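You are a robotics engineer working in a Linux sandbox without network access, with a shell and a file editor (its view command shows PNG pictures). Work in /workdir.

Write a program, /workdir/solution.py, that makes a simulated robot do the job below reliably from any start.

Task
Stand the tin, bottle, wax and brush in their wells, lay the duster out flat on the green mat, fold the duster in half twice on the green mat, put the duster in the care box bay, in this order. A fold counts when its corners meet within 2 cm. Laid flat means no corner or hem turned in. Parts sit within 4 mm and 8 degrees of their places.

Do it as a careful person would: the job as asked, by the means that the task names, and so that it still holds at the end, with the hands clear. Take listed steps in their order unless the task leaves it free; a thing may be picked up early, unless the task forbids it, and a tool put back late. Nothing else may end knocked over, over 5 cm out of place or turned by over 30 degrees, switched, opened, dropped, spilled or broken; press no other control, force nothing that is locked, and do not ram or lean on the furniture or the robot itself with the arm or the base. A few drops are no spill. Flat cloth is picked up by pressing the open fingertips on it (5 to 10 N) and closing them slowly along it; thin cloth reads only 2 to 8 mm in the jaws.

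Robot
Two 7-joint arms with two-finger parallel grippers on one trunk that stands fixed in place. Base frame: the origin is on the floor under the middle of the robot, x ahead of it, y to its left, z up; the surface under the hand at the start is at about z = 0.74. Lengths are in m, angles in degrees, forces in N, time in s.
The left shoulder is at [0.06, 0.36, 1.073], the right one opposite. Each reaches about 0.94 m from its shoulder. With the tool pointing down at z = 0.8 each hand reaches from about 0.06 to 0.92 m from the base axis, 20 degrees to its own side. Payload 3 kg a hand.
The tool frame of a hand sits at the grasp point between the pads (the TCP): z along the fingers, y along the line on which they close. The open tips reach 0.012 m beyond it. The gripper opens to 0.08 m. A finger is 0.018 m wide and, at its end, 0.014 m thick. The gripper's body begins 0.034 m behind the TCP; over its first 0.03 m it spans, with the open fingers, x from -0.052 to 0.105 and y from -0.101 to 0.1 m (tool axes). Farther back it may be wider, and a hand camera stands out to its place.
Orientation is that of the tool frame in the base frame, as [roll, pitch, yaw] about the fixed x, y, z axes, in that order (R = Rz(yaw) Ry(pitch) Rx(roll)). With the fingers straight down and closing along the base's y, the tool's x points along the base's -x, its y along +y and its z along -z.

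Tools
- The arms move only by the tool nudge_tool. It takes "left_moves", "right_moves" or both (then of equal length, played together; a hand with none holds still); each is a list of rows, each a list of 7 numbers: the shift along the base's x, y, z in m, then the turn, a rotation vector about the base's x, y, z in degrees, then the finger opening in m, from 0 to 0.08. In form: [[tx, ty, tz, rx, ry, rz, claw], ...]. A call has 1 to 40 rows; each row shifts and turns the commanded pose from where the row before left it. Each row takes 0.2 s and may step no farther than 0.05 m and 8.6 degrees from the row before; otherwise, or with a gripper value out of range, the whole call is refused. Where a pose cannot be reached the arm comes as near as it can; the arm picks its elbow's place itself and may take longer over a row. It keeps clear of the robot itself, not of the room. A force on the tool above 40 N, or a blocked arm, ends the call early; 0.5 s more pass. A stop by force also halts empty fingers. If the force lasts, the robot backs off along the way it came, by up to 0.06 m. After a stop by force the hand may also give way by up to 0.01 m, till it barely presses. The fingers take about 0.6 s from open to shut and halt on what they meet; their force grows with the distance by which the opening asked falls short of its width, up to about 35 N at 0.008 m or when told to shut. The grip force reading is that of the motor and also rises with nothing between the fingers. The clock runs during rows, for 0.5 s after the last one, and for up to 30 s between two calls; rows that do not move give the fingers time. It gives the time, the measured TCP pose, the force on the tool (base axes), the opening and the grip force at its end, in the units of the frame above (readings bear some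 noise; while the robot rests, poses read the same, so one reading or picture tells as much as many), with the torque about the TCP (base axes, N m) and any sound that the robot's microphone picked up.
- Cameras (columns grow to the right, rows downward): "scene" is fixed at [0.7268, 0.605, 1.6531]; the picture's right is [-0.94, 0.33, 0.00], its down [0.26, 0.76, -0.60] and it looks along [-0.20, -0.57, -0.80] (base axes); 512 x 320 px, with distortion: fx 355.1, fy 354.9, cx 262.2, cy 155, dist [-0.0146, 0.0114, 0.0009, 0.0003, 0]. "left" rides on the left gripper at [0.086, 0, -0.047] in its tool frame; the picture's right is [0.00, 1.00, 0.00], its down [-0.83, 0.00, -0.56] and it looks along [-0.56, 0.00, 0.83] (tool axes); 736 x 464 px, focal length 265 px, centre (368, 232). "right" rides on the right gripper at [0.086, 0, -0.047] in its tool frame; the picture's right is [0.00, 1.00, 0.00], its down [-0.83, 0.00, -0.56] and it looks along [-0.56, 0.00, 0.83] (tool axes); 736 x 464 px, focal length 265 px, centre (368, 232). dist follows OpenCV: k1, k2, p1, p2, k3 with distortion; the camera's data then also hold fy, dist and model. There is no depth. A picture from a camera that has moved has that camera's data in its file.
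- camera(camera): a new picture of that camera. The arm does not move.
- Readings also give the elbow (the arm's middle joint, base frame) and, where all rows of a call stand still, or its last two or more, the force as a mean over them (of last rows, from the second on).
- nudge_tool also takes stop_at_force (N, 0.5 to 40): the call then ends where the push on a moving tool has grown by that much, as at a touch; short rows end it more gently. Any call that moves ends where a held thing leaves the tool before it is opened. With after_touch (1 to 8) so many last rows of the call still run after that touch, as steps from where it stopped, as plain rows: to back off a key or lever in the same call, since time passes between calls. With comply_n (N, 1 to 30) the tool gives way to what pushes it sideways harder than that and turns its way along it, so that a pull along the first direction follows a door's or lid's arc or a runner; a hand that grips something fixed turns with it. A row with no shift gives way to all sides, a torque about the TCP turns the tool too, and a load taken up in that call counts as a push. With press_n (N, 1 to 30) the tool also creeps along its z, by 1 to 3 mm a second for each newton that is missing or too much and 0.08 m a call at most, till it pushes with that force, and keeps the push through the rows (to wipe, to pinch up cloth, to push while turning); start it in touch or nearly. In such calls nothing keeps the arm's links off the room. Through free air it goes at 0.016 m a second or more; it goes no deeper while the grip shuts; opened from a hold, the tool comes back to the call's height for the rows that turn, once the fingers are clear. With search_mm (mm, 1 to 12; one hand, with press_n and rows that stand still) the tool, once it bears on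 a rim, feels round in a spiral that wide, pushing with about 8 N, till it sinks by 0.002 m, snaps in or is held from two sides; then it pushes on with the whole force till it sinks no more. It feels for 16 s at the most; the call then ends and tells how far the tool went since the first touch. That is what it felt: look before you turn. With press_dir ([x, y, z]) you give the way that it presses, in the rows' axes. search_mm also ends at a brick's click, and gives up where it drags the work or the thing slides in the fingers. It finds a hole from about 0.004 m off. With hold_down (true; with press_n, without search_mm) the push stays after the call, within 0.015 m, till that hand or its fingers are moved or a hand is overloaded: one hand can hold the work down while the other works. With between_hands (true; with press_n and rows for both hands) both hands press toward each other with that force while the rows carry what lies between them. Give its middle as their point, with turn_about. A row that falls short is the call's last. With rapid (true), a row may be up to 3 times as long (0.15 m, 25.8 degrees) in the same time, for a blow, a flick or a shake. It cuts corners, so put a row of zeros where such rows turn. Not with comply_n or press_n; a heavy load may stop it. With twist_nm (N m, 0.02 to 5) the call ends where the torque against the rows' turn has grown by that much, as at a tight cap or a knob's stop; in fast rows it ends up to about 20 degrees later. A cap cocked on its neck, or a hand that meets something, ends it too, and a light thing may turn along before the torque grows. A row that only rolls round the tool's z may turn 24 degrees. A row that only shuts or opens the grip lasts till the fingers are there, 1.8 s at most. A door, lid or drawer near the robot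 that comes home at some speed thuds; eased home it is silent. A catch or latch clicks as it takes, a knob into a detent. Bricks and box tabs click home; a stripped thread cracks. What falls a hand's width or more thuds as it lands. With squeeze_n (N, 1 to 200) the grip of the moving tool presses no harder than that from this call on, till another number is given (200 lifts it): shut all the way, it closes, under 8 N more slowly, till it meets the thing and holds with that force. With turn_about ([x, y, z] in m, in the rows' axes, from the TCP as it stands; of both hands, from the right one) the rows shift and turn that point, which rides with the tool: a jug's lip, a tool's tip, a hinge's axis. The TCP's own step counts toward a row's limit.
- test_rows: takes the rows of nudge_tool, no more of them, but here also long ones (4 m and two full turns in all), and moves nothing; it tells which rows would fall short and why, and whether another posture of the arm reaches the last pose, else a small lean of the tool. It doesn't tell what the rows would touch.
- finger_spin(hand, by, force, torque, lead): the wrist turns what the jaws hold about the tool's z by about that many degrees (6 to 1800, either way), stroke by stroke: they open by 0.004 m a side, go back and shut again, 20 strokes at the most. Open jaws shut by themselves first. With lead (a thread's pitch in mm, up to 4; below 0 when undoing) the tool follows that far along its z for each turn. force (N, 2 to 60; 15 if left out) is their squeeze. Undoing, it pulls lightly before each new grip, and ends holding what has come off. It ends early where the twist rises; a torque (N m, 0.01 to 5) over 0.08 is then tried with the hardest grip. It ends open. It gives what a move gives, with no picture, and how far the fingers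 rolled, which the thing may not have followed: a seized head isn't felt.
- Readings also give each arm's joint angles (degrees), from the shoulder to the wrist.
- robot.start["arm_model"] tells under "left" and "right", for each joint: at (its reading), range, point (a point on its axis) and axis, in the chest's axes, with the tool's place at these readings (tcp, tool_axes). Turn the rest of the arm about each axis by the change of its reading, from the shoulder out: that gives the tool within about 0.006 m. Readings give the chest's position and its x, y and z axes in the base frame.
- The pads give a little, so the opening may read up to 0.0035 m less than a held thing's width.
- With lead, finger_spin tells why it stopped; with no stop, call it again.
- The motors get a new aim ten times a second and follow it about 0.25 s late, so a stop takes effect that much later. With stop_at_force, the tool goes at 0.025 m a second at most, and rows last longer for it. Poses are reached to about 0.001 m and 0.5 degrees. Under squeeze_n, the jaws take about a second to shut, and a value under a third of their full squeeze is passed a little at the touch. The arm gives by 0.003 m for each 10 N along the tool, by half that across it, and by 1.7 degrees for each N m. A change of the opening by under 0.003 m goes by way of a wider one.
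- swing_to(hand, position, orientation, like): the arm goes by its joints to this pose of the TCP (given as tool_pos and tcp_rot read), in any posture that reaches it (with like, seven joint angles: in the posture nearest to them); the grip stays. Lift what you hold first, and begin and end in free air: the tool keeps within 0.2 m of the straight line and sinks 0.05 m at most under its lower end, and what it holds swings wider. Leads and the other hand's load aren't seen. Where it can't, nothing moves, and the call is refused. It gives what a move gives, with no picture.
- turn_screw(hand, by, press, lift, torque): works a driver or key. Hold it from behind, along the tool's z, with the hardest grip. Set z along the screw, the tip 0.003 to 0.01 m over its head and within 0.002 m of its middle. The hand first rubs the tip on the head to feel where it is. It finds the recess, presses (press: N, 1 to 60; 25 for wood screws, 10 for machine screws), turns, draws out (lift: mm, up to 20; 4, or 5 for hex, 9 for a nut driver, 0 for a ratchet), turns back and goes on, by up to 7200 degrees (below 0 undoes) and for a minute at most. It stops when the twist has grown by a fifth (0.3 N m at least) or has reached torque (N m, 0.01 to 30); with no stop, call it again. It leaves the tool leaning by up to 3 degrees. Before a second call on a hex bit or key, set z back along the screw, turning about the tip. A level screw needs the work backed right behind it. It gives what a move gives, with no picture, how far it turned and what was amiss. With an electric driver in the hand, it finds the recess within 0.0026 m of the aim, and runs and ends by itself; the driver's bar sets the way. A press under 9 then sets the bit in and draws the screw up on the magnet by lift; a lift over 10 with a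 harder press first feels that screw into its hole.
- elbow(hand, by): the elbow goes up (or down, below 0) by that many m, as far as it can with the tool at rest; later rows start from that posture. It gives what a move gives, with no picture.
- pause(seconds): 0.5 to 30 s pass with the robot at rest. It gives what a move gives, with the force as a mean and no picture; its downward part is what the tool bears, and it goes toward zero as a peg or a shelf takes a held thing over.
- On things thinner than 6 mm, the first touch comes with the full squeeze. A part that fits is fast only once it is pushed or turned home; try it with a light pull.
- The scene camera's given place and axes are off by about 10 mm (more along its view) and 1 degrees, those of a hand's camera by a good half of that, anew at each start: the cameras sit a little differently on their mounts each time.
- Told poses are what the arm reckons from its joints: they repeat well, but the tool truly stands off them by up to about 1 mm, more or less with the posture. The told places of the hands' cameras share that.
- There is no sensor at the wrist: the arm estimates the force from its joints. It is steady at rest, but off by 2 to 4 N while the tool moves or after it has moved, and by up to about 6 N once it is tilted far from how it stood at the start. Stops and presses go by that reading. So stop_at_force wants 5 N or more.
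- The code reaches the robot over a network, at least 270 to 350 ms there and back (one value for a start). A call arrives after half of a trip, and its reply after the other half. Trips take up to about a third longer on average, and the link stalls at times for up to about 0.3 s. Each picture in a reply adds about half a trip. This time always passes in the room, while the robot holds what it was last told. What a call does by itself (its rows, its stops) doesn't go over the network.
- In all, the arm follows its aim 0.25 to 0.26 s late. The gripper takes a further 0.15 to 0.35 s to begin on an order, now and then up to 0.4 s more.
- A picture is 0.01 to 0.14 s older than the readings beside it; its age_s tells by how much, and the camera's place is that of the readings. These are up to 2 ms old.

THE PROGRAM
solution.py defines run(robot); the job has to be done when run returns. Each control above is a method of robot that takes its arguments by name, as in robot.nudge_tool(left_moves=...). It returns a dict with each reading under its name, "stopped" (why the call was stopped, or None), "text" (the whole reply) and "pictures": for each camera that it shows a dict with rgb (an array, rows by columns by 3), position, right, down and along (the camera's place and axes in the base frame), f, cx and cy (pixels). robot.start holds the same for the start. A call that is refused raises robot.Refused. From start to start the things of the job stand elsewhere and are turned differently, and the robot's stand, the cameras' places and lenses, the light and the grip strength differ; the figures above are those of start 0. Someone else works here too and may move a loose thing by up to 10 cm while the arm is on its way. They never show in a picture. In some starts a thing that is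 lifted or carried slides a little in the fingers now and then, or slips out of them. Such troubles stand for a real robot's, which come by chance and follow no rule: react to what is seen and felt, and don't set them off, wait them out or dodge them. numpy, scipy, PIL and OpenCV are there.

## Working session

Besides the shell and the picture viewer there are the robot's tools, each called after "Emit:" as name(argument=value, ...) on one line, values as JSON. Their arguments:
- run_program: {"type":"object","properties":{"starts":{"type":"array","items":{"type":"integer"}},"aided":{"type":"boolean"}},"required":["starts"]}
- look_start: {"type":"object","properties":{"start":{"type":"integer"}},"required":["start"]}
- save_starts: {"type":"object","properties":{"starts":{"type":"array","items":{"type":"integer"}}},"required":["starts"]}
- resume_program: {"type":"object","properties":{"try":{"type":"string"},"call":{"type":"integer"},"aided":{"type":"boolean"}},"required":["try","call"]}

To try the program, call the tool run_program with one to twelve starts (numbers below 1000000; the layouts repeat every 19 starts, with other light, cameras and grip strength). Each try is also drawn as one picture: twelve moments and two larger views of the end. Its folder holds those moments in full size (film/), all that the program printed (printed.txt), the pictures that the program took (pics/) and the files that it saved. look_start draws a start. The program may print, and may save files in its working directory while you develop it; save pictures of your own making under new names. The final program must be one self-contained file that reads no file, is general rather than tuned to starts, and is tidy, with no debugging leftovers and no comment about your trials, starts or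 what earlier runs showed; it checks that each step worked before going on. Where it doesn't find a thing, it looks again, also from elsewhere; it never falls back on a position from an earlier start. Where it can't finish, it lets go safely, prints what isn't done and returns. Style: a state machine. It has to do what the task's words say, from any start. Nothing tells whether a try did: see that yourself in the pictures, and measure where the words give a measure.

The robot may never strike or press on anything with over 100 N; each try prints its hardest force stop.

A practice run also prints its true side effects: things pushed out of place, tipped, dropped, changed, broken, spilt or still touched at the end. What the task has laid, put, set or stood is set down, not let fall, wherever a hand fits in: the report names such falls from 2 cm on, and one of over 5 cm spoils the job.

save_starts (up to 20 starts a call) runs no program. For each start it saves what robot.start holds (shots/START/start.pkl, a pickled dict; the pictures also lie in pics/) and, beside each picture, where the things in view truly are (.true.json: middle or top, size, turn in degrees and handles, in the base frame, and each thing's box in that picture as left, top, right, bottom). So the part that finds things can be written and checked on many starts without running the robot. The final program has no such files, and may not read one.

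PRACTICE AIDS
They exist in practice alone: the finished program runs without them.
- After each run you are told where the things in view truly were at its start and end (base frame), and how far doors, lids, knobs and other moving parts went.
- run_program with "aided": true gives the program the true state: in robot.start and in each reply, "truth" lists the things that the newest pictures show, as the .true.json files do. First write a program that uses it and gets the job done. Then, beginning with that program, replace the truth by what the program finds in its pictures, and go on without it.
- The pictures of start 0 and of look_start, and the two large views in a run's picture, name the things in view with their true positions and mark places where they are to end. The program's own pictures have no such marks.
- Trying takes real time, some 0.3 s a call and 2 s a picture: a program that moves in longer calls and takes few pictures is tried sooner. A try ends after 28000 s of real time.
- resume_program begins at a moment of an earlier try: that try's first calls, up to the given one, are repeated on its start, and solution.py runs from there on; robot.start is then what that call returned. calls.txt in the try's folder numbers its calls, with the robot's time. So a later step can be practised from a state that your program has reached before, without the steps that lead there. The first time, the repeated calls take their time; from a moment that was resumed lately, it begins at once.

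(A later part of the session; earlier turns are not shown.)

```bash
cd /workdir && cat src/h_cloth.py | head -330
```

```text
# ------------------------------------------------------------------ holding the duster

# How to pinch: the opening, the TCP's way in from the edge, the layers under the fingers, and the
# least width which tells that they are all held.  A scoop leans so that its outer finger runs on
# the mat, and slides inwards by `anchor` half openings so that its inner one pins the layers.
Bite = namedtuple("Bite", "jaw inset layers least lean anchor", defaults=(0, 0))
Hold = namedtuple("Hold", "pose bite slide", defaults=(np.zeros(3),))
EMPTY = 0.0008
TIP_BITE = Bite(0.045, 0.022, 2, EMPTY)
HEM_BITE = Bite(0.04, 0.012, 1, EMPTY)
PEEL_BITE = Bite(0.04, 0.034, 2, EMPTY)
MIDDLE_BITE = Bite(0.036, 0.0, 1, 0.0015)
END_SCOOP = Bite(0.04, 0.013, 2, 0.00265, 2.5, 1.2)
CORNER_BITE = Bite(0.07, 0.024, 1, 0.0026)
FINGERTIPS = Bite(0.025, 0.0, 1, 0.0)
STROKE = Bite(0.0, 0.048, 4, 0.0, -2, 1.0)
LEAST_SPAN = 0.17
TIGHT, ROOMY = 0.18, 0.215
LAY_Z, STOW_Z = TABLE_Z + 0.03, TABLE_Z + 0.07
RUMPLED = 0.0005
V = {}  # DEV


def edge_hold(p, outward, prefer, bite):
    """The hold whose jaws close across an edge at p, with its yaw nearest to the one given."""
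    R = turn(bite.lean * left_of(outward)) @ tool(prefer + wrap(bearing(outward) + 90 - prefer, 180))
    return Hold(Pose(p - bite.inset * outward, R), bite, -bite.anchor / 2 * outward)


def yaw_of(pose):
    return tilt_and_yaw(pose.R)[1]


def on_tiptoe(pose, jaw, z):
    """The pose, raised or lowered until the lowest point of the hand is at this height."""
    return raised(pose, z - placed(pose, hand_points(jaw))[:, 2].min())


def elbow_room(poses):
    """How far apart the middle lines of the two arms are."""
    return cdist(*map(arm_balls, poses, poses.values())).min() if len(poses) == 2 else np.inf


def splayed(poses):
    """The poses of two hands, their wrists swung apart as far as the arms need."""
    for _ in range(6):
        if elbow_room(poses) > ROOMY:
            break
        axis = left_of(unit(poses["left"].p - poses["right"].p))
        swung = {h: Pose(pose.p, turn(3 * SIDE[h] * axis) @ pose.R) for h, pose in poses.items()}
        poses = {h: swung[h] if within_reach(h, swung[h], 0.005) else poses[h] for h in poses}
    return poses


def abreast(middle, z, heading, span):
    """A way point for both hands side by side, with their jaws closing along the heading."""
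    return {h: (at_height(middle + SIDE[h] * span / 2 * compass(heading + 90), z), heading - 90 * SIDE[h])
            for h in HANDS}


class Cloth:
    """Sees the duster, pinches it up, carries it and lets it go."""

    def __init__(self, bench):
        self.bench, self.arms = bench, bench.arms
        self.outline = None
        self.holds = {}
        self.missed = []
        self.last_held = None

    def on_mat(self, x, y, z=TABLE_Z):
        """A point given from the middle of the mat, along its edges as seen from the robot."""
        return at_height(placed(self.bench.mat, (x, y, 0)), z)

    def leftward(self):
        """How far left of the mat's middle the duster should lie, for the left hand's sake."""
        return np.clip(norm((self.bench.mat.p - shoulder("left"))[:2]) - 0.76, 0, 0.027)

    def laying(self, near, length, low):
        """How far ahead and how high the hands go to lay down this length of hanging cloth.

        Its lower end first trails a good way, so that no corner can turn under.
        """
        first, free = max(0.33 - self.bench.mat.p[0], near - V.get('trail', 0.17)), TABLE_Z + length + 0.018
        return [(first, free + 0.02), (first, free), *np.linspace((near - 0.01, free - 0.036), (near + length, low), 7)]

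    def obstacles(self):
        return Planner(self.bench.box, self.bench.parts, None).obstacles(None)

    def look(self, spot=None):
        """Take the duster's outline from straight above."""
        spot = (self.on_mat(-0.08, 0) if spot is None else spot) + 0.003 * UP
        for aside in (*ASIDE, (0, 0.35, 0), (0, -0.25, 0)):
            hand = "left" if (spot + aside)[1] > max(0.0, self.bench.mat.p[1] + 0.2) else "right"
            view = self.bench.look(hand, eye_pose(spot + aside, 180, 0, 0.42))
            try:
                self.outline = Outline(view, at_height(spot + aside, spot[2]), 0.42)
            except Setback:
                continue
            log('outline', self.outline.area / SQUARE ** 2, self.outline.whole, [(np.round(c.p[:2], 3).tolist(), round(c.angle), np.round(c.runs, 2).tolist(), round(c.blunt * 1000)) for c in self.outline.corners()]); log_cloth(self.bench.robot)  # DEV
            if self.outline.whole:
                return
            spot = self.outline.middle - [0.09, 0, 0]
        raise Setback("the duster is not wholly in sight")

    def reaching(self, hand, p, yaw):
        """The pose with the least lean at which the hand gets to a point, or None."""
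        heading, obstacles = bearing(p - shoulder(hand)), self.obstacles()
        for lean, swerve in itertools.product(sorted(range(-30, 61, 3), key=abs), (0, 15, -15, 30, -30)):
            pose = Pose(p, tool(yaw, lean, heading + swerve))
            if (within_reach(hand, pose, 0.005) and spare_reach(hand, pose) < 0.45
                    and gap_to(obstacles, placed(pose, HAND_BODY)) > 0.008):
                return pose

    def posed(self, way):
        """The way points with a pose wherever they give a hand only a point and a yaw."""
        way = [{h: goal if isinstance(goal, Pose) else self.reaching(h, *goal) for h, goal in point.items()}
               for point in way]
        if not all(all(point.values()) for point in way):
            raise Setback("the way for the duster is out of reach")
        return [splayed(point) for point in way]

    def touching(self, hold):
        """The pose of a hold when the fingertips are just over the cloth."""
        ground = ground_level(self.bench.box, hold.pose.p)
        return on_tiptoe(hold.pose, hold.bite.jaw, ground + 0.002 + 0.0008 * hold.bite.layers)

    def workable(self, holds, way_on=lambda poses: []):
        """The holds, leaning about their closing lines no more than reach and room ask; or None.

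        Two hands must also be able to go on together along way_on(their poses).
        """
        obstacles, choices = self.obstacles(), {h: [] for h in holds}
        for (hand, hold), lean in itertools.product(holds.items(), (0, 9, -9, 18, -18, 27, -27)):
            hold = hold._replace(pose=Pose(hold.pose.p, turn(lean * hold.pose.R[:, 1]) @ hold.pose.R))
            low = self.touching(hold)
            if within_reach(hand, low, 0.005) and gap_to(obstacles, placed(low, hand_points(hold.bite.jaw))) > 0.002:
                choices[hand].append((lean ** 2, hold, low))
        ranked = []
        for choice in itertools.product(*choices.values()):
            leans, chosen, poses = (dict(zip(holds, column)) for column in zip(*choice))
            if elbow_room(poses) > TIGHT:
                ranked.append((sum(leans.values()) + 8000 * max(0, ROOMY - elbow_room(poses)), chosen, poses))
        for _, chosen, poses in sorted(ranked, key=lambda entry: entry[0])[:3]:
            if len(holds) == 1 or self.arms.can_follow(*self.arms.overhead(**poses), *self.posed(way_on(poses))):
                return chosen

    def misses_at(self, p):
        return sum(norm((p - spot)[:2]) < 0.035 for spot in self.missed)

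    def pinch(self, holds):
        """Press open fingertips on the cloth and close them slowly, after a last look at it.

        Fingers that straddle a narrow tip stay just clear of the bare mat instead.
        """
        arms, earlier = self.arms, self.missed
        self.missed = earlier + [hold.pose.p for hold in holds.values()]
        arms.park(*[h for h in HANDS if h not in holds])
        above = {h: Pose(at_height(hold.pose.p, 0.84), hold.pose.R) for h, hold in holds.items()}
        arms.move(*arms.overhead(**above), *[still(h) for h in holds])
        low, pressing = {}, []
        for hand, hold in holds.items():
            close = Outline(self.bench.picture(hand), hold.pose.p, 0.1)
            shift = self.outline.correction(close, hold.pose.p)
            low[hand] = Pose(self.touching(hold).p + shift, hold.pose.R)
            tips = placed(hold.pose, [(0, s * (hold.bite.jaw / 2 + 0.005), 0) for s in (1, -1)])
            log('shift', hand, shift * 1000, [round(self.outline.depth(p) * 1000) for p in tips], 'lean', round(norm(tilt_and_yaw(hold.pose.R)[0])))  # DEV
            if max(map(self.outline.depth, tips)) > 0.008:
                pressing.append(hand)
        arms.move({**{h: at_height(low[h].p, 0.82) for h in holds},
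                   **{h + "_jaw": holds[h].bite.jaw for h in holds}, "rows": 2},
                  {h: raised(low[h], 0.012) for h in holds}, {**low, "step": 0.004}, step=0.02)
        self.holds = holds
        self.close([h for h in holds if h not in pressing], -0.0015)
        self.close(pressing, 0, press_n=8)
        log('pinched', [arms.width(h) * 1000 for h in holds], pressing); log_cloth(self.bench.robot)  # DEV
        if all(arms.width(h) > hold.bite.least for h, hold in holds.items()):
            arms.feel({h: raised(arms.aim[h], 0.02) for h in holds}, *[still(h) for h in holds], step=0.01)
        log('lifted', [arms.width(h) * 1000 for h in holds])  # DEV
        missed = [hold.pose.p for h, hold in holds.items() if arms.width(h) <= hold.bite.least]
        self.missed = earlier + missed if missed else []
        if missed:
            raise Setback("the fingers did not take up the cloth")

    def close(self, hands, settle, **options):
        """Shut jaws at an even pace: the rows creep, so that none of them waits for the fingers."""
        arms, holds = self.arms, self.holds
        for _ in range(3 if hands else 0):
            start = {h: raised(arms.aim[h], settle) for h in hands}
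            jaw = {h: min(arms.width(h), holds[h].bite.jaw) for h in hands}
            count = max(1, int(min(jaw.values()) / 0.0039))
            stopped = arms.feel({**start, **{h + "_jaw": jaw[h] for h in hands}, "rows": 3}, *[
                {**{h: placed(start[h], (0.0003 * (k % 2), 0, 0)) + k / count * jaw[h] * holds[h].slide for h in hands},
                 **{h + "_jaw": (1 - k / count) * jaw[h] for h in hands}}
                for k in range(1, count + 1)], {**dict.fromkeys(hands), "rows": 4}, **options)
            if not stopped:
                return
            if "left the tool" not in stopped:
                raise Setback(stopped)
            settle = 0

    def rub(self, holds, way, force):
        """Press fingertips on the duster, and go through the way points that way(their poses) gives."""
        arms, low = self.arms, {h: self.touching(hold) for h, hold in holds.items()}
        arms.park(*[h for h in HANDS if h not in holds])
        arms.move(*arms.overhead(**{h: raised(low[h], 0.06) for h in holds}),
                  {h + "_jaw": hold.bite.jaw for h, hold in holds.items()})
        arms.move({h: raised(low[h], 0.012) for h in holds}, {**low, "step": 0.004}, step=0.02)
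        arms.feel({**low, "rows": 6}, *way(low), press_n=force)
        log('rubbed', [arms.reading[h + '_ft_force'] for h in holds], arms.reading['stopped']); log_cloth(self.bench.robot)  # DEV
        arms.move({**{h: raised(arms.aim[h], 0.008) for h in holds}, "step": 0.004},
                  {h: raised(arms.aim[h], 0.08) for h in holds}, step=0.02)

    def carry(self, way, step):
        """Take the cloth through way points, and check that it is still held."""
        arms = self.arms
        arms.move(*self.posed(way), step=step)
        arms.aim.update({h: arms.pose(h) for h in self.holds})
        if min(map(arms.width, self.holds)) < EMPTY:
            raise Setback("the duster has slipped out of the jaws")

    def let_go(self, ahead=None):
        """Open the jaws; with a way ahead, stroke the hem that they held out flat."""
        arms, holds = self.arms, self.holds
        arms.move({**{h + "_jaw": 0.025 for h in holds}, "rows": 4})
        self.holds, self.last_held = {}, [arms.aim[h].p for h in holds] if len(holds) == 2 else None
        if ahead is not None:
            arms.feel(*[{h: self.skimming(h, arms.aim[h].p + s * ahead) for h in holds}
                        for s in np.arange(0, 0.041, 0.0133)], step=0.015)
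        arms.move({h: raised(arms.aim[h], 0.08) for h in holds}, step=0.025)

    def skimming(self, hand, p):
        """The pose in which the hand passes as low over the cloth as it can, or None."""
        for z in TABLE_Z + np.arange(0.018, 0.04, 0.006):
            pose = self.reaching(hand, at_height(p, z), yaw_of(self.arms.aim[hand]))
            if pose and placed(pose, hand_points(0.025))[:, 2].min() > TABLE_Z + 0.003:
                return pose

    def put_down(self):
        """Lay whatever the hands still hold of the duster down, and open them."""
        arms = self.arms
        holding = [h for h in self.holds if arms.width(h) > EMPTY]
        if holding and arms.aim[holding[-1]].p[2] > 0.85:
            hand = holding[-1]
            arms.move({OTHER[hand] + "_jaw": 0.04, "rows": 4})
            self.holds = {hand: self.holds[hand]}
            arms.park(OTHER[hand])
            self.draw_out()
        elif self.holds:
            arms.feel({h: at_height(arms.aim[h].p, min(LAY_Z, arms.aim[h].p[2] + 0.003)) for h in self.holds},
                      step=0.01, stop_at_force=10)
            self.let_go()

    def draw_out(self):
        """Hang the duster from the one hand that holds it, and draw it out across the mat."""
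        (hand,) = self.holds
        now, yaw = self.arms.aim[hand], -90 * SIDE[hand]
        line = np.clip(0.57 - self.bench.mat.p[0], -0.08, 0.0)
        start = self.on_mat(line, 0.2, 1.16)
        end = self.on_mat(line - 0.03, -0.22 if hand == "right" else 0.0, LAY_Z)
        self.carry([{hand: (at_height(now.p, max(0.9, now.p[2])), yaw_of(now))},
                    {hand: (at_height((now.p + start) / 2, 1.17), yaw)}, {hand: (start, yaw)}], 0.045)
        self.carry([{hand: (start + s * (end - start), yaw)} for s in np.linspace(0, 1, 6)[1:]], 0.035)
        self.let_go()


# ------------------------------------------------------------------ laying the duster out

# A way to lift the duster by both hands: its middle will hang `aside` to the left of them, and
# its lower end `depth` below them.
Lift = namedtuple("Lift", "worth holds is_hem aside depth")
HANGING = SQUARE - 0.03


class Spreading:
    """Opens the duster by hanging it between both hands, at last by the two ends of one hem."""

    def __init__(self, cloth):
        self.cloth, self.arms = cloth, cloth.arms

    def choose(self):
        """The most promising lift that the hands can make, or None."""
        cloth = self.cloth
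        for lift in sorted((*self.hem_lifts(), *self.tip_lifts()), key=lambda lift: -lift.worth):
            left, right = (lift.holds[h].pose.p for h in HANDS)
            if (abs(wrap(bearing(left - right) - 90)) < 80 and norm(left - right) > LEAST_SPAN - 0.01
                    and max(map(cloth.misses_at, (left, right))) < 3):
                holds = cloth.workable(lift.holds, lambda poses: self.rise(lift, poses))
                if holds:
                    return lift._replace(holds=holds)

    def step(self):
        cloth, outline = self.cloth, self.cloth.outline
        self.arms.park("left")
        lift = self.choose()
        if lift:
            log('ACT', 'hem' if lift.is_hem else 'tip', *[h.pose.p[:2] for h in lift.holds.values()], round(lift.worth, 3))  # DEV
            return self.lay_by_two(lift)
        tips = sorted(outline.tips(), key=lambda p: 0.1 * cloth.misses_at(p) - norm(p - outline.middle))
        for hand, p, flip in itertools.product(("right", "left"), tips, (1, -1)):
            holds = cloth.workable({hand: self.tip_hold(p, unit(outline.jut(p)), flip)})
            if holds:
                log('ACT drag', p[:2])  # DEV
                cloth.pinch(holds)
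                return cloth.draw_out()
        raise Setback("the duster is out of reach")

    def unfold(self):
        """Pinch up the top layer of the twice folded duster by its loose corner, and draw it out."""
        cloth = self.cloth
        _, corner, _, closed = cloth.outline.quadrangle()
        hold = Hold(Pose(corner + 0.055 * unit(closed - corner), tool(0)), PEEL_BITE._replace(layers=4))
        holds = cloth.workable({"right": hold}) or cloth.workable({"left": hold})
        if holds:
            cloth.pinch(holds)
            cloth.draw_out()

    def slide(self):
        """Draw the flat duster into place on the mat, by fingertips near its leading edge."""
        cloth, outline = self.cloth, self.cloth.outline
        near = np.clip(0.46 - cloth.bench.mat.p[0], 0.022 - MAT_HALF, 0.07 - MAT_HALF)
        shift = at_height(cloth.on_mat(near + SQUARE / 2, min(0.02, cloth.leftward())) - outline.middle, 0)
        lead = next(p for p in outline.middle + np.arange(0.2, -0.1, -0.005)[:, None] * unit(shift)
                    if outline.depth(p) > 0.03)
        hold = Hold(Pose(lead, tool(wrap(bearing(shift), 180))), FINGERTIPS._replace(jaw=0.04))
        hand = max(HANDS, key=lambda h: spare_reach(h, Pose(hold.pose.p + shift, hold.pose.R)))
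        cloth.rub({hand: hold}, lambda low: [{hand: low[hand].p + shift, "step": 0.006}], 5)
```

```bash
cd /workdir && cat src/h_cloth.py | tail -n +331
```

```text
    def square_up(self, more):
        """Stretch the short diagonal of the flat duster, by fingertips near both its ends."""
        cloth, ring, skew = self.cloth, self.cloth.outline.quadrangle(), self.cloth.outline.skew()
        ends = dict(zip(HANDS, ring[[0, 2] if skew > 0 else [3, 1]]))
        along = unit(ends["left"] - ends["right"])
        for inset in (0.05, 0.07, 0.09, 0.11):
            spots = {h: ends[h] - SIDE[h] * inset * along for h in HANDS}
            holds = cloth.workable({h: Hold(Pose(p, tool(bearing(p - shoulder(h)) - 180 * SIDE[h] * (p[0] > ring[:, 0].mean()))), FINGERTIPS)
                                    for h, p in spots.items()})
            if holds:
                log('stretch', inset, skew * 1000, more * 1000)  # DEV
                pull = (0.6 * abs(skew) + more) / 2 * along
                return cloth.rub(holds, lambda low: [{h: low[h].p + s * SIDE[h] * pull for h in HANDS}
                                                     for s in np.linspace(0.2, 1, 5)], 10)

    def tip_hold(self, p, outward, flip=1):
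        """The hold whose jaws close across a tip of the duster; deeper where one has failed."""
        inset = TIP_BITE.inset + 0.012 * self.cloth.misses_at(p - TIP_BITE.inset * outward)
        return Hold(Pose(p - inset * outward, tool(bearing(-flip * outward))), TIP_BITE)

    def hem_hold(self, hand, p, outward, bite=HEM_BITE):
        """The hold whose jaws close across a hem; deeper where one has failed."""
        more = 0.008 * self.cloth.misses_at(p - bite.inset * outward)
        return edge_hold(p, outward, -90 * SIDE[hand], bite._replace(jaw=bite.jaw + more, inset=bite.inset + more))

    def is_last_fold(self, *points):
        """Whether points lie along the line that the duster last hung from, doubled."""
        ends = self.cloth.last_held
        return ends is not None and self.cloth.outline.area < 0.8 * SQUARE ** 2 and (
            cdist(points, np.linspace(*ends, 20)).min(1).max() < 0.07)

    def hem_lifts(self):
        """Lifts by two points of a long stretch of hem that starts at a square corner.

        Where the duster lies in half, only the upper of its two hems is taken.
        """
        outline, best = self.cloth.outline, V.get('margin', 0.045)
        halved = outline.area < 0.6 * SQUARE ** 2 and outline.area > 0.85 * np.prod(outline.sides()[:2])
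        bite = PEEL_BITE if halved else HEM_BITE
        for corner in filter(is_square, outline.corners()):
            for arm, run, side in zip(corner.arms, corner.runs, (1, -1)):
                along = unit(outline.nearest(corner.p + min(run, SQUARE) * arm) - corner.p)
                outward = -side * left_of(along)
                if run > SQUARE + 0.02 or self.is_last_fold(corner.p, corner.p + run * along):
                    continue
                for first, last in itertools.product({best, 0.016}, min(run, SQUARE) - np.arange(0.016, 0.12, 0.0145)):
                    ends = [corner.p + first * along, outline.nearest(corner.p + last * along)]
                    if last - first > LEAST_SPAN and outline.depth(ends[1] - 0.036 * outward) > 0.003:
                        worth = (0.5 - abs(first - best) - abs(SQUARE - best - last) - 0.04 * outward[0]
                                 - 0.04 * sum(map(self.cloth.misses_at, ends)))
                        ends.sort(key=lambda p: -p[1])
                        lift = Lift(worth, {h: self.hem_hold(h, p, outward, bite) for h, p in zip(HANDS, ends)},
                                    True, np.sign(along[1]) * (SQUARE - first - last) / 2,
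                                    SQUARE + 0.002 - bite.inset - bite.jaw / 2)
                        yield lift._replace(worth=worth - 2 * max(0, self.overreach(lift, *self.foot(lift))))

    def tip_lifts(self):
        """Lifts by two tips of the edge, the more like the ends of one hem the better."""
        outline = self.cloth.outline
        corners = list(filter(is_square, outline.corners()))
        for ends in itertools.combinations(outline.tips(), 2):
            ends = sorted(ends, key=lambda p: -p[1])
            along, span, holds = unit(ends[0] - ends[1]), norm(ends[0] - ends[1]), {}
            if span < LEAST_SPAN + 0.02 or self.is_last_fold(*ends):
                continue
            worth = min(span, 0.25, 0.56 - span)
            for hand, p in zip(HANDS, ends):
                holds[hand] = self.tip_hold(p, unit(unit(outline.jut(p)) + SIDE[hand] * along))
                worth += 2 * norm(outline.jut(p)) - 0.03 * self.cloth.misses_at(p)
                for corner in corners:
                    k = int(np.argmin([SIDE[hand] * arm @ along for arm in corner.arms]))
                    arm = corner.arms[k]
                    if norm(corner.p - p) < 0.015 and outline.area > 0.33 * SQUARE ** 2 and -SIDE[hand] * arm @ along > 0.8:
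                        holds[hand] = self.hem_hold(hand, corner.p + 0.016 * arm, (2 * k - 1) * left_of(arm))
                        worth += 0.03
            yield Lift(worth, holds, False, 0.0, HANGING)

    def overreach(self, lift, near, aside):
        """How far beyond its reach the left hand would end in laying the duster down from here."""
        span = norm(lift.holds["left"].pose.p - lift.holds["right"].pose.p)
        end = self.cloth.on_mat(near + lift.depth + 0.03 * lift.is_hem, aside + span / 2)
        return norm((end - shoulder("left"))[:2]) - 0.85

    def foot(self, lift):
        """Where on the mat the lower end of the hanging duster is to come to rest."""
        near = np.clip(0.46 - self.cloth.bench.mat.p[0], 0.022 - MAT_HALF - 0.03 * (not lift.is_hem), 0.07 - MAT_HALF)
        aside = self.cloth.leftward() - lift.aside
        return np.array([max(near - 1.25 * max(0, self.overreach(lift, near, aside)), -0.035 - MAT_HALF), aside])

    def rise(self, lift, poses):
        """Way points that lift the duster from these poses until it hangs square to the mat."""
        left, right = (poses[h].p for h in HANDS)
        middle, heading, span = (left + right) / 2, bearing(left - right) - 90, norm(left - right) - 0.003
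        start, ahead = self.cloth.on_mat(*self.foot(lift) - [0.06, 0]), bearing(self.cloth.bench.mat.R[:, 0])
        return [{h: Pose(p, poses[h].R) for h, (p, _) in abreast(middle, 0.82, heading, span).items()}] + [
            abreast(middle + s * (start - middle), min(TABLE_Z + HANGING + 0.055, 0.87 + 0.45 * s),
                    heading + s * (ahead - heading), span) for s in (0.35, 0.6, 0.8, 1)]

    def span(self):
        return norm(self.arms.pose("left").p - self.arms.pose("right").p)

    def pull_taut(self, heading):
        """Draw the hands apart until the duster between them pulls."""
        arms, room = self.arms, (0.38 - self.span()) * compass(heading + 90)
        arms.feel({h: arms.aim[h].p + SIDE[h] * room / 2 for h in HANDS}, step=0.002, stop_at_force=6)
        log('taut', self.span(), bool(arms.reading['stopped']), arms.reading['left_ft_force'], arms.reading['right_ft_force'])  # DEV

    def lay_by_two(self, lift):
        """Hang the duster between both hands and lay it down, moving away from the robot."""
        cloth, arms, ahead = self.cloth, self.arms, bearing(self.cloth.bench.mat.R[:, 0])
        cloth.pinch(lift.holds)
        cloth.carry(self.rise(lift, {h: arms.pose(h) for h in HANDS}), 0.04)
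        (near, aside), span, depth = self.foot(lift), self.span(), lift.depth
        if not lift.is_hem:
            self.pull_taut(ahead)
            span = self.span() - 0.006
            depth *= min(1, (SQUARE - 0.025) / span)
            aside = min(aside, 0.155 - span / 2)
        log('hanging', span); log_cloth(cloth.bench.robot)  # DEV
        for short in np.arange(0, 0.05, 0.01):
            end = cloth.on_mat(near + depth - short, aside, LAY_Z + short)
            if cloth.reaching("left", *abreast(end, end[2], ahead, span)["left"]):
                break
        log('foot', near, aside, short)  # DEV
        way = (cloth.laying(near - short, depth, LAY_Z + short) if lift.is_hem else
               np.linspace((near - 0.06, TABLE_Z + depth + 0.035), (near + depth - short, LAY_Z + short), 8))
        cloth.carry([abreast(cloth.on_mat(x, aside), z, ahead, span) for x, z in way], 0.03)
        cloth.let_go(compass(ahead) if lift.is_hem else None)


# ------------------------------------------------------------------ folding and stowing the duster

class Folding:
    """Halves the duster from far to near and then from left to right, and takes it to the bay."""

    def __init__(self, cloth):
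        self.cloth, self.arms = cloth, cloth.arms

    def lies_folded(self, folds, neatly=False):
        """Whether the outline is that of the duster with so many folds.

        Corners that miss each other make the near or the right side too long, or leave a gap
        at a corner of the quadrangle; a corner that is turned in shortens a side.
        """
        outline = self.cloth.outline
        wanted = SQUARE / np.array([(1, 1), (1, 2), (2, 2)][folds] * 2)
        excess, fill = outline.sides() - wanted, outline.area / np.prod(wanted[:2])
        gap = -min(map(outline.depth, outline.quadrangle()))
        log('sides', folds, excess * 1000, fill, 'corner gaps', [round(-outline.depth(p) * 1000) for p in outline.quadrangle()], 'rumples', round(outline.rumples * 1e6))  # DEV
        if folds == 0:
            return abs(excess).max() < 0.014 and fill > 0.945 and gap < 0.011
        if neatly and folds == 1:
            return excess.max() < 0.0055 and excess[1::2].min() > -0.006 and excess.min() > -0.014 and gap < 0.011
        if neatly and (excess[:2].max() > 0.0095 or outline.rumples > RUMPLED):
            return False
        return excess.max() < 0.02 and excess.min() > -0.026 and abs(fill - 1) < 0.14

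    def lies_on_mat(self):
        mat = self.cloth.bench.mat
        return abs((self.cloth.outline.points - mat.p) @ mat.R)[:, :2].max() < MAT_HALF

    def lies_in_bay(self):
        box = self.cloth.bench.box
        x, y, _ = ((self.cloth.outline.points - box.p) @ box.R).T
        return x.min() > 0.002 - BOX_HALF[0] and x.max() < INSERT_X and abs(y).max() < BOX_HALF[1] - 0.002

    def side_points(self, share):
        """Points on the left and the right edge, this share of the way from the near edge."""
        near_left, near_right, far_right, far_left = self.cloth.outline.quadrangle()
        return near_left + share * (far_left - near_left), near_right + share * (far_right - near_right)

    def first_holds(self):
        """Holds near both ends of the line that halves the flat duster, or None."""
        left, right = self.side_points(0.5)
        along = unit(left - right)
        return self.cloth.workable({
            h: edge_hold(p - SIDE[h] * V.get('in1', 0.035) * along, left_of(along), -90 * SIDE[h], V.get('bite1', MIDDLE_BITE))
            for h, p in zip(HANDS, (left, right))})

    def fold_once(self, holds):
        """Lift the duster along its middle, and lay the two halves down together."""
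        cloth, mat = self.cloth, self.cloth.bench.mat
        cloth.pinch(holds)
        starts = {h: self.arms.pose(h) for h in HANDS}
        span = norm(starts["left"].p - starts["right"].p) - 0.002
        length = (SQUARE - holds["left"].bite.jaw) / 2
        near, top = np.clip(0.45 - mat.p[0], 0.025 - MAT_HALF, 0.08 - MAT_HALF), TABLE_Z + length + 0.04
        cloth.carry([{h: (at_height(pose.p, top), yaw_of(pose)) for h, pose in starts.items()}], 0.025)
        log('hanging', [self.arms.width(h) * 1000 for h in starts]); log_cloth(cloth.bench.robot)  # DEV
        cloth.carry([abreast(cloth.on_mat(x, cloth.leftward()), z, bearing(mat.R[:, 0]), span)
                     for x, z in cloth.laying(near, length, TABLE_Z + 0.018)], 0.025)
        log('laid'); log_cloth(cloth.bench.robot)  # DEV
        cloth.let_go()

    def scoop(self, p, outward, bite):
        """The hold that takes up all layers of an edge; it leans more where one has failed."""
        return edge_hold(p, outward, 0, bite._replace(lean=bite.lean + 1.5 * min(2, self.cloth.misses_at(p))))

    def fold_again(self):
        """Scoop up both layers of the left end, and take them over to the right one."""
        cloth, arms, bite = self.cloth, self.arms, V.get('bite2', END_SCOOP)
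        left, right = self.side_points(V.get('s', 0.35))
        across = unit(right - left)
        cloth.pinch({"right": self.scoop(left, -across, bite)})
        start = placed(arms.pose("right"), (0, 0, 0.012))
        end = right - (bite.inset + bite.jaw / 2 + V.get('short2', 0.0)) * across - V.get('biasx', 0.003) * left_of(across)

        def tips_at(p, height, lean):
            R = tool(bearing(across) + 90, lean, bearing(-across))
            return {"right": Pose(at_height(p, TABLE_Z + height) - 0.012 * R[:, 2], R)}

        cloth.carry([tips_at(start + (s + (1 - np.cos(np.pi * s)) / 2) / 2 * (end - start),
                             0.004 + 0.01 * s + V.get('arch', 0.05) * np.sin(np.pi * s), np.interp(s, (0, 0.15, 0.5), (0, 5, 25)))
                     for s in np.linspace(0, 1, 12)[1:]], 0.025)
        log('laid', [arms.width('right') * 1000]); log_cloth(cloth.bench.robot)  # DEV
        cloth.holds, cloth.last_held = {}, None
        arms.move({**tips_at(end + 0.012 * across, 0.014, 25), "right_jaw": 0.02, "rows": 4})
        arms.move(tips_at(end + 0.045 * across, 0.032, 25), tips_at(end + 0.06 * across, 0.09, 0), step=0.015)

    def smooth(self):
        """Pin the folded duster with one finger, and stroke its loose hems flat with the other."""
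        for share in V.get('strokes', (0.33, 0.2, 0.08)):
            left, right = self.side_points(share)
            hold = edge_hold(right, unit(right - left), 0, V.get('stroke', STROKE))
            self.cloth.rub({"right": hold}, lambda low: [
                *[{"right": low["right"].p - jaw * hold.slide, "right_jaw": jaw}
                  for jaw in np.arange(0.004, hold.bite.inset, 0.004)], still("right")], 4)

    def corner_hold(self):
        """The hold on the closed corner of the twice folded duster, and the way out from it."""
        _, loose, _, closed = self.cloth.outline.quadrangle()
        outward = unit(closed - loose)
        return Hold(Pose(closed - CORNER_BITE.inset * outward, tool(bearing(outward))), CORNER_BITE), outward

    def draw_left(self):
        """Draw the folded duster towards the box by its closed corner: this pulls its layers straight."""
        cloth, (hold, outward) = self.cloth, self.corner_hold()
        holds = cloth.workable({"right": hold}) or cloth.workable({"left": hold})
        if not holds:
            raise Setback("the folded duster is out of reach")
        cloth.pinch(holds)
        (hand,), end = holds, cloth.on_mat(np.clip(0.68 - cloth.bench.mat.p[0], -0.005, 0.03), 0.125, LAY_Z)
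        cloth.carry([{hand: (at_height(hold.pose.p + 0.03 * outward, STOW_Z), bearing(outward))},
                     {hand: (at_height(end - 0.06 * compass(45), STOW_Z), 45)}, {hand: (end, 45)}], 0.025)
        cloth.let_go()

    def stow(self):
        """Take the folded duster by its closed corner, and draw it low over the rim into the bay.

        Tells whether there was a hand that could go all the way.
        """
        cloth, box, (hold, outward) = self.cloth, self.cloth.bench.box, self.corner_hold()
        ahead = unit(box.R[:, 0] + box.R[:, 1])
        end, yaw = placed(box, BAY_MIDDLE + [0.002, -0.006, 0.02]) + 0.071 * ahead, bearing(ahead) - 15
        for hand in HANDS:
            holds = cloth.workable({hand: hold})
            ends = [cloth.reaching(hand, end + lift * UP, yaw) for lift in np.arange(0, 0.03, 0.005)]
            ends = [pose for pose in ends if pose and placed(pose, HAND_BODY)[:, 2].min() > TABLE_Z + 0.03]
            if holds and ends:
                break
        else:
            return False
        cloth.pinch(holds)
        way = [at_height(p, STOW_Z) for p in (hold.pose.p + 0.03 * outward, end - 0.19 * ahead, end - 0.1 * ahead)]
        way.append(at_height(end - 0.04 * ahead, STOW_Z - 0.01))
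        cloth.carry([{hand: (p, yaw)} for p in way] + [{hand: ends[0]}], 0.025)
        log('laid', [self.arms.width(hand) * 1000], hand, bool(ends), tilt_and_yaw(self.arms.aim[hand].R)[0]); log_cloth(cloth.bench.robot)  # DEV
        cloth.let_go()
        return True
```

```bash
cd /workdir && cat show.sh; grep -v '^#' runs/055_start41/log.txt | grep -E 'plan|close|sight|inserted|searched|seated|noted|SETB|overview|survey' | cut -c1-210 | head -90
```

```text
#!/bin/bash
# show.sh run-glob : the log lines that are not robot calls (plus stopped calls)
for d in $(ls -d runs/$1 | sort -V); do echo "== $d"; grep -v '^#[0-9]* pic' $d/log.txt | grep -E -v '^#.*(\] +|\} )$' | sed -E 's/([0-9]\.[0-9]{3})[0-9]+/\1/g; s/, /,/g' | grep -E "${2:-.}" | cut -c1-${3:-200}; done
survey 0.877855 0.56256783 0.8956 [0.6281, -0.2305, 0.74] [0.6772, 0.0952, 0.74] 0.2505
seated? tin 0.0159 [-1.0909, -0.4878, -0.013] ('ERR', [312.0, -106.9, 6.0])
noted tin 0.6915 ('ERR', [-2.1, 0.8, 0.0])
seated? bottle 0.0572 [-0.8306, -0.1674, -0.0106] ('ERR', [335.3, -26.4, 6.0])
noted bottle 0.6275 ('ERR', [-0.7, -0.1, -0.1])
seated? wax 0.0 [-0.9767, 0.0436, -0.0119] ('ERR', [300.5, 55.6, 6.0, -68.7])
noted wax 0.4178 ('ERR', [-1.2, -0.5, -0.1, -0.4])
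seated? brush 0.0 [-0.4392, 1.7269, -0.0137] ('ERR', [279.8, 81.5, 6.0, 32.3])
noted brush 0.479 ('ERR', [-0.7, -0.3, -0.2, 0.1])
plan tin True left 0.6742 [(-114.68899787680039, 0.0), (-119.7494502355186, 0.01617839490961775)]
close tin 0.6324 ('ERR', [-1.0, -0.0, -0.0])
plan tin True left 0.6746 [(-110.7601856366015, 0.0), (-104.74944946616161, 0.020754905772738395)]
sight tin 0.5353 ('ERR', [-0.4, -0.6, -0.3]) slid [-1.019, -0.6562, 0.1801] [0.06, 0.0003, -0.0048] box 0.9785 [0.0568, -0.9155, -0.2224]
sight tin 0.5751 ('ERR', [-1.2, -0.5, -0.5]) slid [-0.2161, -0.0792, 0.5068] [0.0929, -0.025, -0.0015] box 0.9538 [-0.0678, -0.2256, -0.2273]
inserted [0.1327, 0.9817, 5.3068] [0.0, 0.0, 6.0]
seated? tin 0.5531 [0.3226, 1.4576, -0.0133] ('ERR', [-1.0, -1.0, 0.0])
overview 0.9535 [-0.4106, 1.2782, -0.0]
seated? tin 0.5901 [-0.0642, 0.3692, 0.0014] ('ERR', [-1.4, 0.3, 0.0])
seated? bottle 0.059 [-0.4061, -0.2196, -0.004] ('ERR', [334.8, -26.2, 6.0])
noted bottle 0.5572 ('ERR', [-0.8, 0.1, -0.1])
seated? wax 0.0 [-0.4342, -0.6292, -0.0046] ('ERR', [299.9, 55.8, 6.0, -68.9])
noted wax 0.303 ('ERR', [-1.9, -2.1, 0.0, -2.3])
seated? brush 0.0 [0.0389, 0.1952, 0.0012] ('ERR', [279.0, 81.7, 6.0, 32.1])
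noted brush 0.4064 ('ERR', [-2.0, -1.2, -0.0, -5.8])
plan bottle True left 0.0002 [(27.38326042810519, 0.0), (30.12765532322237, 0.08426768931009788)]
close bottle 0.7399 ('ERR', [-0.9, 0.4, -0.1])
plan bottle True left 0.0002 [(32.9912799940018, 0.0), (30.12764629306764, 0.04948135276506031)]
sight bottle 0.4049 ('ERR', [-0.9, -0.1, 0.3]) slid [-1.2437, -0.2792, -0.578] [-0.3406, 0.2446, -0.0036] box 1.0 [0.2667, -0.8663, -0.2438]
sight bottle 0.5145 ('ERR', [-1.2, 0.6, 0.3]) slid [-0.0531, 0.4506, 0.3922] [0.1305, -0.231, -0.0042] box 0.9597 [0.0841, 0.2279, -0.2154]
inserted [1.1065, 0.0033, 12.1337] [0.0, 0.0, 0.0]
searched [0.1065, -0.0967, 1.1337] t: 95.5
seated? bottle 0.5521 [0.3079, -0.0715, 0.0041] ('ERR', [-1.9, 0.1, 0.0])
overview 0.927 [-0.026, 0.5725, -0.0]
seated? tin 0.5802 [0.1339, 0.3355, 0.0028] ('ERR', [-2.1, 0.1, 0.0])
seated? bottle 0.6096 [0.1349, -0.003, 0.0014] ('ERR', [-1.9, 0.6, 0.0])
seated? wax 0.0 [-0.3154, -0.7484, -0.0037] ('ERR', [300.2, 55.6, 6.0, -68.9])
noted wax 0.5021 ('ERR', [-0.8, -1.3, -0.0, 6.1])
seated? brush 0.0 [0.1806, 0.1271, 0.0025] ('ERR', [279.3, 81.5, 6.0, 32.1])
noted brush 0.5252 ('ERR', [-0.4, 0.0, -0.0, 0.0])
plan wax True left 0.921 [(-14.928758571033768, 0.0), (-89.86276512126089, 0.013822653905612377)]
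close wax 0.8971 ('ERR', [-1.3, -0.2, -0.1, -1.0])
plan wax True left 0.8953 [(-21.955291561711135, 0.0), (-89.86276482134214, 0.009007198798163316)]
sight wax 0.2438 ('ERR', [-0.3, -1.6, -0.6, 0.5]) slid [-0.4939, -1.0498, 0.3968] [-0.3531, 0.0258, 0.0305] box 1.0 [0.1155, -0.2725, -0.2717]
sight wax 0.1125 ('ERR', [-0.4, -0.8, -1.3, -0.0]) slid [0.0189, -0.1881, -0.0979] [0.0065, -0.0097, -0.0065] box 1.0 [-0.3063, 0.0166, -0.3422]
inserted [1.6761, 0.2115, -0.6596] [0.0, 0.0, 0.0]
seated? wax 0.2175 [0.267, 0.7173, -0.0092] ('ERR', [-2.0, -0.6, 0.0, 0.2])
overview 0.8562 [0.1867, 0.7291, -0.0001]
seated? tin 0.5552 [0.0424, 0.3286, 0.0018] ('ERR', [-2.1, 0.5, 0.0])
seated? bottle 0.583 [0.1043, -0.0916, 0.0006] ('ERR', [-1.9, 1.0, 0.0])
seated? wax 0.504 [0.2022, 0.637, 0.0033] ('ERR', [-1.8, 0.0, 0.0, 0.1])
seated? brush 0.0 [0.1869, 0.1302, 0.0026] ('ERR', [279.3, 81.9, 6.0, 32.1])
noted brush 0.5286 ('ERR', [-0.6, 0.1, -0.0, 0.0])
plan brush True left 1.3262 [(-211.97156513352104, 35.00000000000001), (-179.86961095665907, 34.999609544534046)]
close brush 0.8397 ('ERR', [-1.3, 0.3, 0.0, -0.1])
plan brush True left 1.4762 [(-212.14350360691773, 35.00000000000001), (-179.87017567759582, 35.0027143906106)]
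sight brush 0.4992 ('ERR', [-1.4, 0.2, -6.1, 0.1]) slid [-1.8147, -0.4757, -4.5548] [0.0564, -0.9378, -0.0578] box 0.9028 [-0.0959, -0.9981, 0.1751]
sight brush 0.5213 ('ERR', [-1.4, -0.2, -0.3, 0.2]) slid [-0.1186, 0.5368, 5.9192] [-0.0554, 1.8703, 0.0546] box 0.8103 [-0.1964, -0.1414, -0.2144]
inserted [2.2351, -0.4697, 10.5493] [0.0, 0.0, 3.0]
searched [-0.6649, -0.5697, 2.2493] t: 172.2
seated? brush 0.52 [-0.4481, -0.4689, 0.0032] ('ERR', [-3.0, 0.8, -6.0, -0.9])
overview 0.7412 [0.3574, 0.6383, -0.0]
seated? tin 0.5408 [0.2484, 0.437, 0.0045] ('ERR', [-2.1, 0.1, 0.0])
seated? bottle 0.591 [0.1435, 0.0184, 0.0016] ('ERR', [-1.9, 0.6, 0.0])
seated? wax 0.3743 [0.0832, 0.3916, 0.002] ('ERR', [-1.7, -0.4, 0.0, 0.2])
seated? brush 0.1261 [-0.0087, 0.534, -0.0003] ('ERR', [-2.6, 1.5, -6.0, -0.8])
noted brush 0.304 ('ERR', [-585.7, -417.8, -17.0, 76.9, 'LYING'])
plan brush False right 2.2918 [(-12.147039967487885, 45.999999999999986), (-72.14703996748787, 45.99999999999999)]
close brush 0.2436 ('ERR', [-586.3, -463.0, -12.0, -87.6])
SETBACK the brush is not where it was 
overview 0.792 [0.0514, 0.0965, -0.0]
seated? tin 0.5753 [0.0373, 0.4254, 0.0014] ('ERR', [-2.1, 0.3, 0.0])
seated? bottle 0.4718 [0.349, -0.1526, 0.0024] ('ERR', [-1.8, 0.8, 0.0])
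seated? wax 0.4061 [0.0817, -0.426, 0.0014] ('ERR', [-1.6, -0.2, 0.0, 0.2])
seated? brush 0.0928 [-0.0754, -0.6212, 0.002] ('ERR', [-2.4, 1.7, -6.0, -0.8])
noted brush 0.2771 ('ERR', [-503.1, 132.2, -17.0, 88.7, 'LYING'])
plan brush False left 0.9096 [(-180.28631719052856, 23.999999999999996), (-180.28631719052862, 46.00000000000001)]
close brush 0.1321 ('ERR', [-499.3, 24.9, -17.1, 89.4, 'LYING'])
SETBACK the brush is not where it was 
overview 0.854 [-0.4164, -0.278, -0.0]
seated? tin 0.5276 [-0.073, 0.5194, 0.0042] ('ERR', [-2.4, -0.1, 0.0])
seated? bottle 0.5615 [0.0933, 0.1133, 0.0021] ('ERR', [-2.2, 0.4, 0.0])
seated? wax 0.3533 [0.124, 0.1711, 0.0024] ('ERR', [-2.1, -0.6, 0.0, 0.2])
seated? brush 0.1495 [0.0319, -0.0031, 0.0004] ('ERR', [-2.9, 1.3, -6.0, -0.8])
noted brush 0.3758 ('ERR', [-3.0, -1.5, 6.0, 3.5])
plan brush True left 1.4283 [(-175.53966893864936, 48.00000000000001), (-179.83058685677986, 47.9992033144986)]
close brush 0.2388 ('ERR', [8.6, -2.2, 6.0, -9.0])
SETBACK the brush is not where it was 
overview 0.854 [0.8262, -0.3958, -0.0]
seated? tin 0.5195 [-0.5956, -0.1631, -0.0048] ('ERR', [-1.7, -0.4, 0.0])
seated? bottle 0.4987 [0.2008, -0.0193, 0.0019] ('ERR', [-1.4, 0.1, 0.0])
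```

```bash
cd /workdir && for s in 38 39 40 44 54; do echo == $s; grep -v '^#' runs/055_start$s/log.txt | grep -E 'plan|close|sight|inserted|searched|SETB|seated\? wax' | cut -c1-190 | awk '/plan wax/{f=1} /plan brush/{if(!g){f=0}} f||/SETB/' | head -24; done
```

```text
== 38
SETBACK stopped in row 13 (left hand): the held thing left the tool; the commanded pose is now the measured one 
SETBACK the bottle is not in sight 
plan wax True left 0.874 [(-150.19103088909736, 0.0), (-90.05737762292536, 0.0101505960568962)]
close wax 0.7071 ('ERR', [0.7, 0.9, -0.1, -1.2])
plan wax True left 0.8801 [(-153.1570049147839, 0.0), (-90.05737819968776, 0.011741976657333873)]
SETBACK the wax is not squarely in the jaws 
seated? wax 0.0 [-0.3977, 0.3702, -0.0041] ('ERR', [306.7, -101.1, 6.0, 58.0])
plan wax True left 0.8496 [(-142.14865356688182, 0.0), (-90.03282280324103, 0.005614774845655368)]
close wax 0.7158 ('ERR', [0.3, 0.7, -0.1, -0.9])
plan wax True left 0.8673 [(-148.89798845674503, 0.0), (-90.0328236828415, 0.015034501299593857)]
sight wax 0.1688 ('ERR', [-0.2, 1.5, -0.3, -0.8]) slid [-0.0549, 0.1128, 0.3607] [0.0287, -0.0072, -0.0037] box 0.5758 [0.5905, 2.6814, -0.7113]
sight wax 0.1194 ('ERR', [-0.3, 2.2, -1.2, -0.8]) slid [0.1324, -0.0123, -0.1028] [-0.0561, -0.0041, -0.0077] box 0.9683 [-0.0495, 1.2333, -0.5549]
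inserted [-0.07, -0.2258, 11.6502] [0.0, 0.0, 0.0]
searched [-0.87, -4.4258, -0.5498] t: 190.2
seated? wax 0.0994 [-0.0876, -0.0012, -0.0002] ('ERR', [0.3, 5.8, 0.0, -1.1])
SETBACK the wax does not sit in its well 
seated? wax 0.3105 [0.038, -0.1647, -0.0] ('ERR', [-1.4, 2.0, 0.0, -1.2])
SETBACK stopped in row 10 (left hand): the held thing left the tool; the commanded pose is now the measured one 
SETBACK the fingers did not take up the cloth 
SETBACK the fingers did not take up the cloth 
== 39
SETBACK stopped in row 12 (left hand): the held thing left the tool; the commanded pose is now the measured one 
plan wax True left 0.8232 [(-131.35289564667642, 0.0), (-89.91415978091972, 0.005395051862511541)]
close wax 0.7682 ('ERR', [-1.7, 0.4, -0.0, 0.3])
plan wax True left 0.818 [(-128.6865517821403, 0.0), (-89.91415918646794, 0.013748866551622824)]
sight wax 0.1469 ('ERR', [0.2, 0.1, -0.1, -0.1]) slid [-0.0438, 0.1455, -0.1641] [-0.0048, 0.0383, 0.0186] box 0.6848 [0.3723, 2.5697, 0.3309]
sight wax 0.1663 ('ERR', [0.6, -2.0, 3.0, -0.1]) slid [-0.0281, -1.2934, 2.8367] [-0.3128, 0.0229, 0.0091] box 0.9077 [0.2119, 1.3638, 0.361]
inserted [-0.4263, 1.5624, 11.8347] [0.0, 0.0, 0.0]
searched [3.8737, -0.7376, 11.8347] t: 166.2
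sight wax 0.1312 ('ERR', [-0.1, -0.8, -0.2, -0.0]) slid [0.0195, 0.2387, 0.2195] [0.048, -0.0002, -0.0002] box 0.3651 [-0.7153, 0.6316, -0.2378]
inserted [-0.7221, -0.5755, 12.6335] [0.0, 0.0, 0.0]
searched [0.3779, -5.0755, 0.3335] t: 181.6
seated? wax 0.1238 [-0.5203, -0.0031, 0.0011] ('ERR', [-0.2, 4.0, 0.0, 0.1])
SETBACK the wax does not sit in its well 
seated? wax 0.3316 [-0.0141, 0.3022, 0.0022] ('ERR', [-2.6, 0.2, 0.0, 0.1])
== 40
plan wax True left 0.9345 [(-234.6972676901176, 48.000000000000014), (-180.12436301539893, 48.00286881100869)]
close wax 0.8445 ('ERR', [1.3, -0.7, -0.1, -0.5])
plan wax True left 0.9235 [(-230.52226459090792, 48.00000000000001), (-180.1235533944806, 47.99851290960506)]
sight wax 0.6081 ('ERR', [0.6, -0.4, -3.1, 0.1]) slid [-0.742, -0.0948, -2.4954] [0.0116, -0.7798, -0.002] box 0.8467 [0.3413, 2.0768, -1.3346]
sight wax 0.6079 ('ERR', [1.2, 0.0, -2.5, -0.0]) slid [0.0077, -0.1833, 0.1632] [0.0192, 0.745, -0.0448] box 0.7899 [0.131, 0.2493, -1.0041]
inserted [1.5123, -0.2772, 10.4437] [0.0, 0.0, 0.0]
searched [0.2123, 3.2228, -1.2563] t: 153.2
seated? wax 0.0326 [0.0027, -0.0854, 0.0001] ('ERR', [-1.7, -3.1, 0.0, -1.1])
SETBACK the wax does not sit in its well 
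seated? wax 0.516 [0.054, 0.1119, 0.0008] ('ERR', [0.2, -2.1, 0.0, -0.7])
SETBACK the fingers did not take up the cloth 
== 44
plan wax True left 0.7801 [(-90.49031955464986, 0.0), (-90.17260764067777, 0.003146772559617227)]
close wax 0.879 ('ERR', [-0.5, 0.3, 0.0, 0.4])
plan wax True left 0.7813 [(-95.57155344197886, 0.0), (-90.17260562076262, 0.02187457124129345)]
sight wax 0.2755 ('ERR', [-0.1, 0.2, 0.2, -0.2]) slid [-0.4065, 0.2858, -0.5485] [0.0842, 0.0533, 0.0472] box 0.6786 [0.7623, 0.2105, 0.4931]
sight wax 0.2812 ('ERR', [-0.1, 0.4, 0.3, -0.1]) slid [-0.1995, 0.8919, 0.7255] [0.1749, 0.0117, 0.0127] box 0.9718 [-0.1093, 0.0446, 0.5353]
inserted [0.4396, -1.7982, 12.4274] [0.0, 0.0, 0.0]
searched [6.0396, -2.5982, 0.1274] t: 146.2
seated? wax 0.0269 [0.0145, 0.1893, -0.0015] ('ERR', [-6.5, 2.6, 0.0, -0.1])
SETBACK the wax does not sit in its well 
seated? wax 0.2675 [-0.231, -0.5334, -0.0003] ('ERR', [-2.6, 1.6, 0.0, -0.1])
plan wax True left 0.7808 [(-95.66201141305231, 0.0), (-90.09191000555964, 0.0020723096580626404)]
close wax 0.2612 ('ERR', [0.1, 0.0, 15.2, -15.1, 'LYING'])
SETBACK the wax is not where it was 
seated? wax 0.4136 [-0.1357, -0.5865, -0.0041] ('ERR', [-2.2, 1.7, 0.0, -0.1])
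SETBACK the fingers did not take up the cloth 
SETBACK the fingers did not take up the cloth 
== 54
SETBACK stopped in row 8 (left hand): the held thing left the tool; the commanded pose is now the measured one 
SETBACK the bottle is not in sight 
plan wax True left 0.9325 [(-127.20550675911153, 48.000000000000014), (-181.04041121905138, 48.002364262716405)]
close wax 0.8811 ('ERR', [1.7, 0.2, -0.1, 0.1])
plan wax True left 0.9334 [(-126.88094870731419, 48.00000000000001), (-181.0683084847048, 47.997836082960326)]
sight wax 0.5165 ('ERR', [1.7, 0.1, 0.2, -0.2]) slid [-0.7079, -0.0821, -0.533] [0.0066, 0.1581, -0.041] box 0.9695 [-0.5669, 0.0919, -0.0773]
sight wax 0.5855 ('ERR', [1.3, -0.4, 0.0, -0.3]) slid [-0.043, 0.3074, 0.5433] [-0.047, 0.0353, -0.0014] box 0.9677 [-0.0692, 0.1237, -0.0643]
inserted [0.1754, -0.5216, 0.2878] [0.0, 0.0, 0.0]
seated? wax 0.6539 [0.4093, 0.0752, -0.0023] ('ERR', [0.6, -0.5, 0.0, 0.9])
seated? wax 0.3329 [0.1543, 0.0485, 0.002] ('ERR', [1.5, -1.0, 0.0, 0.9])
```

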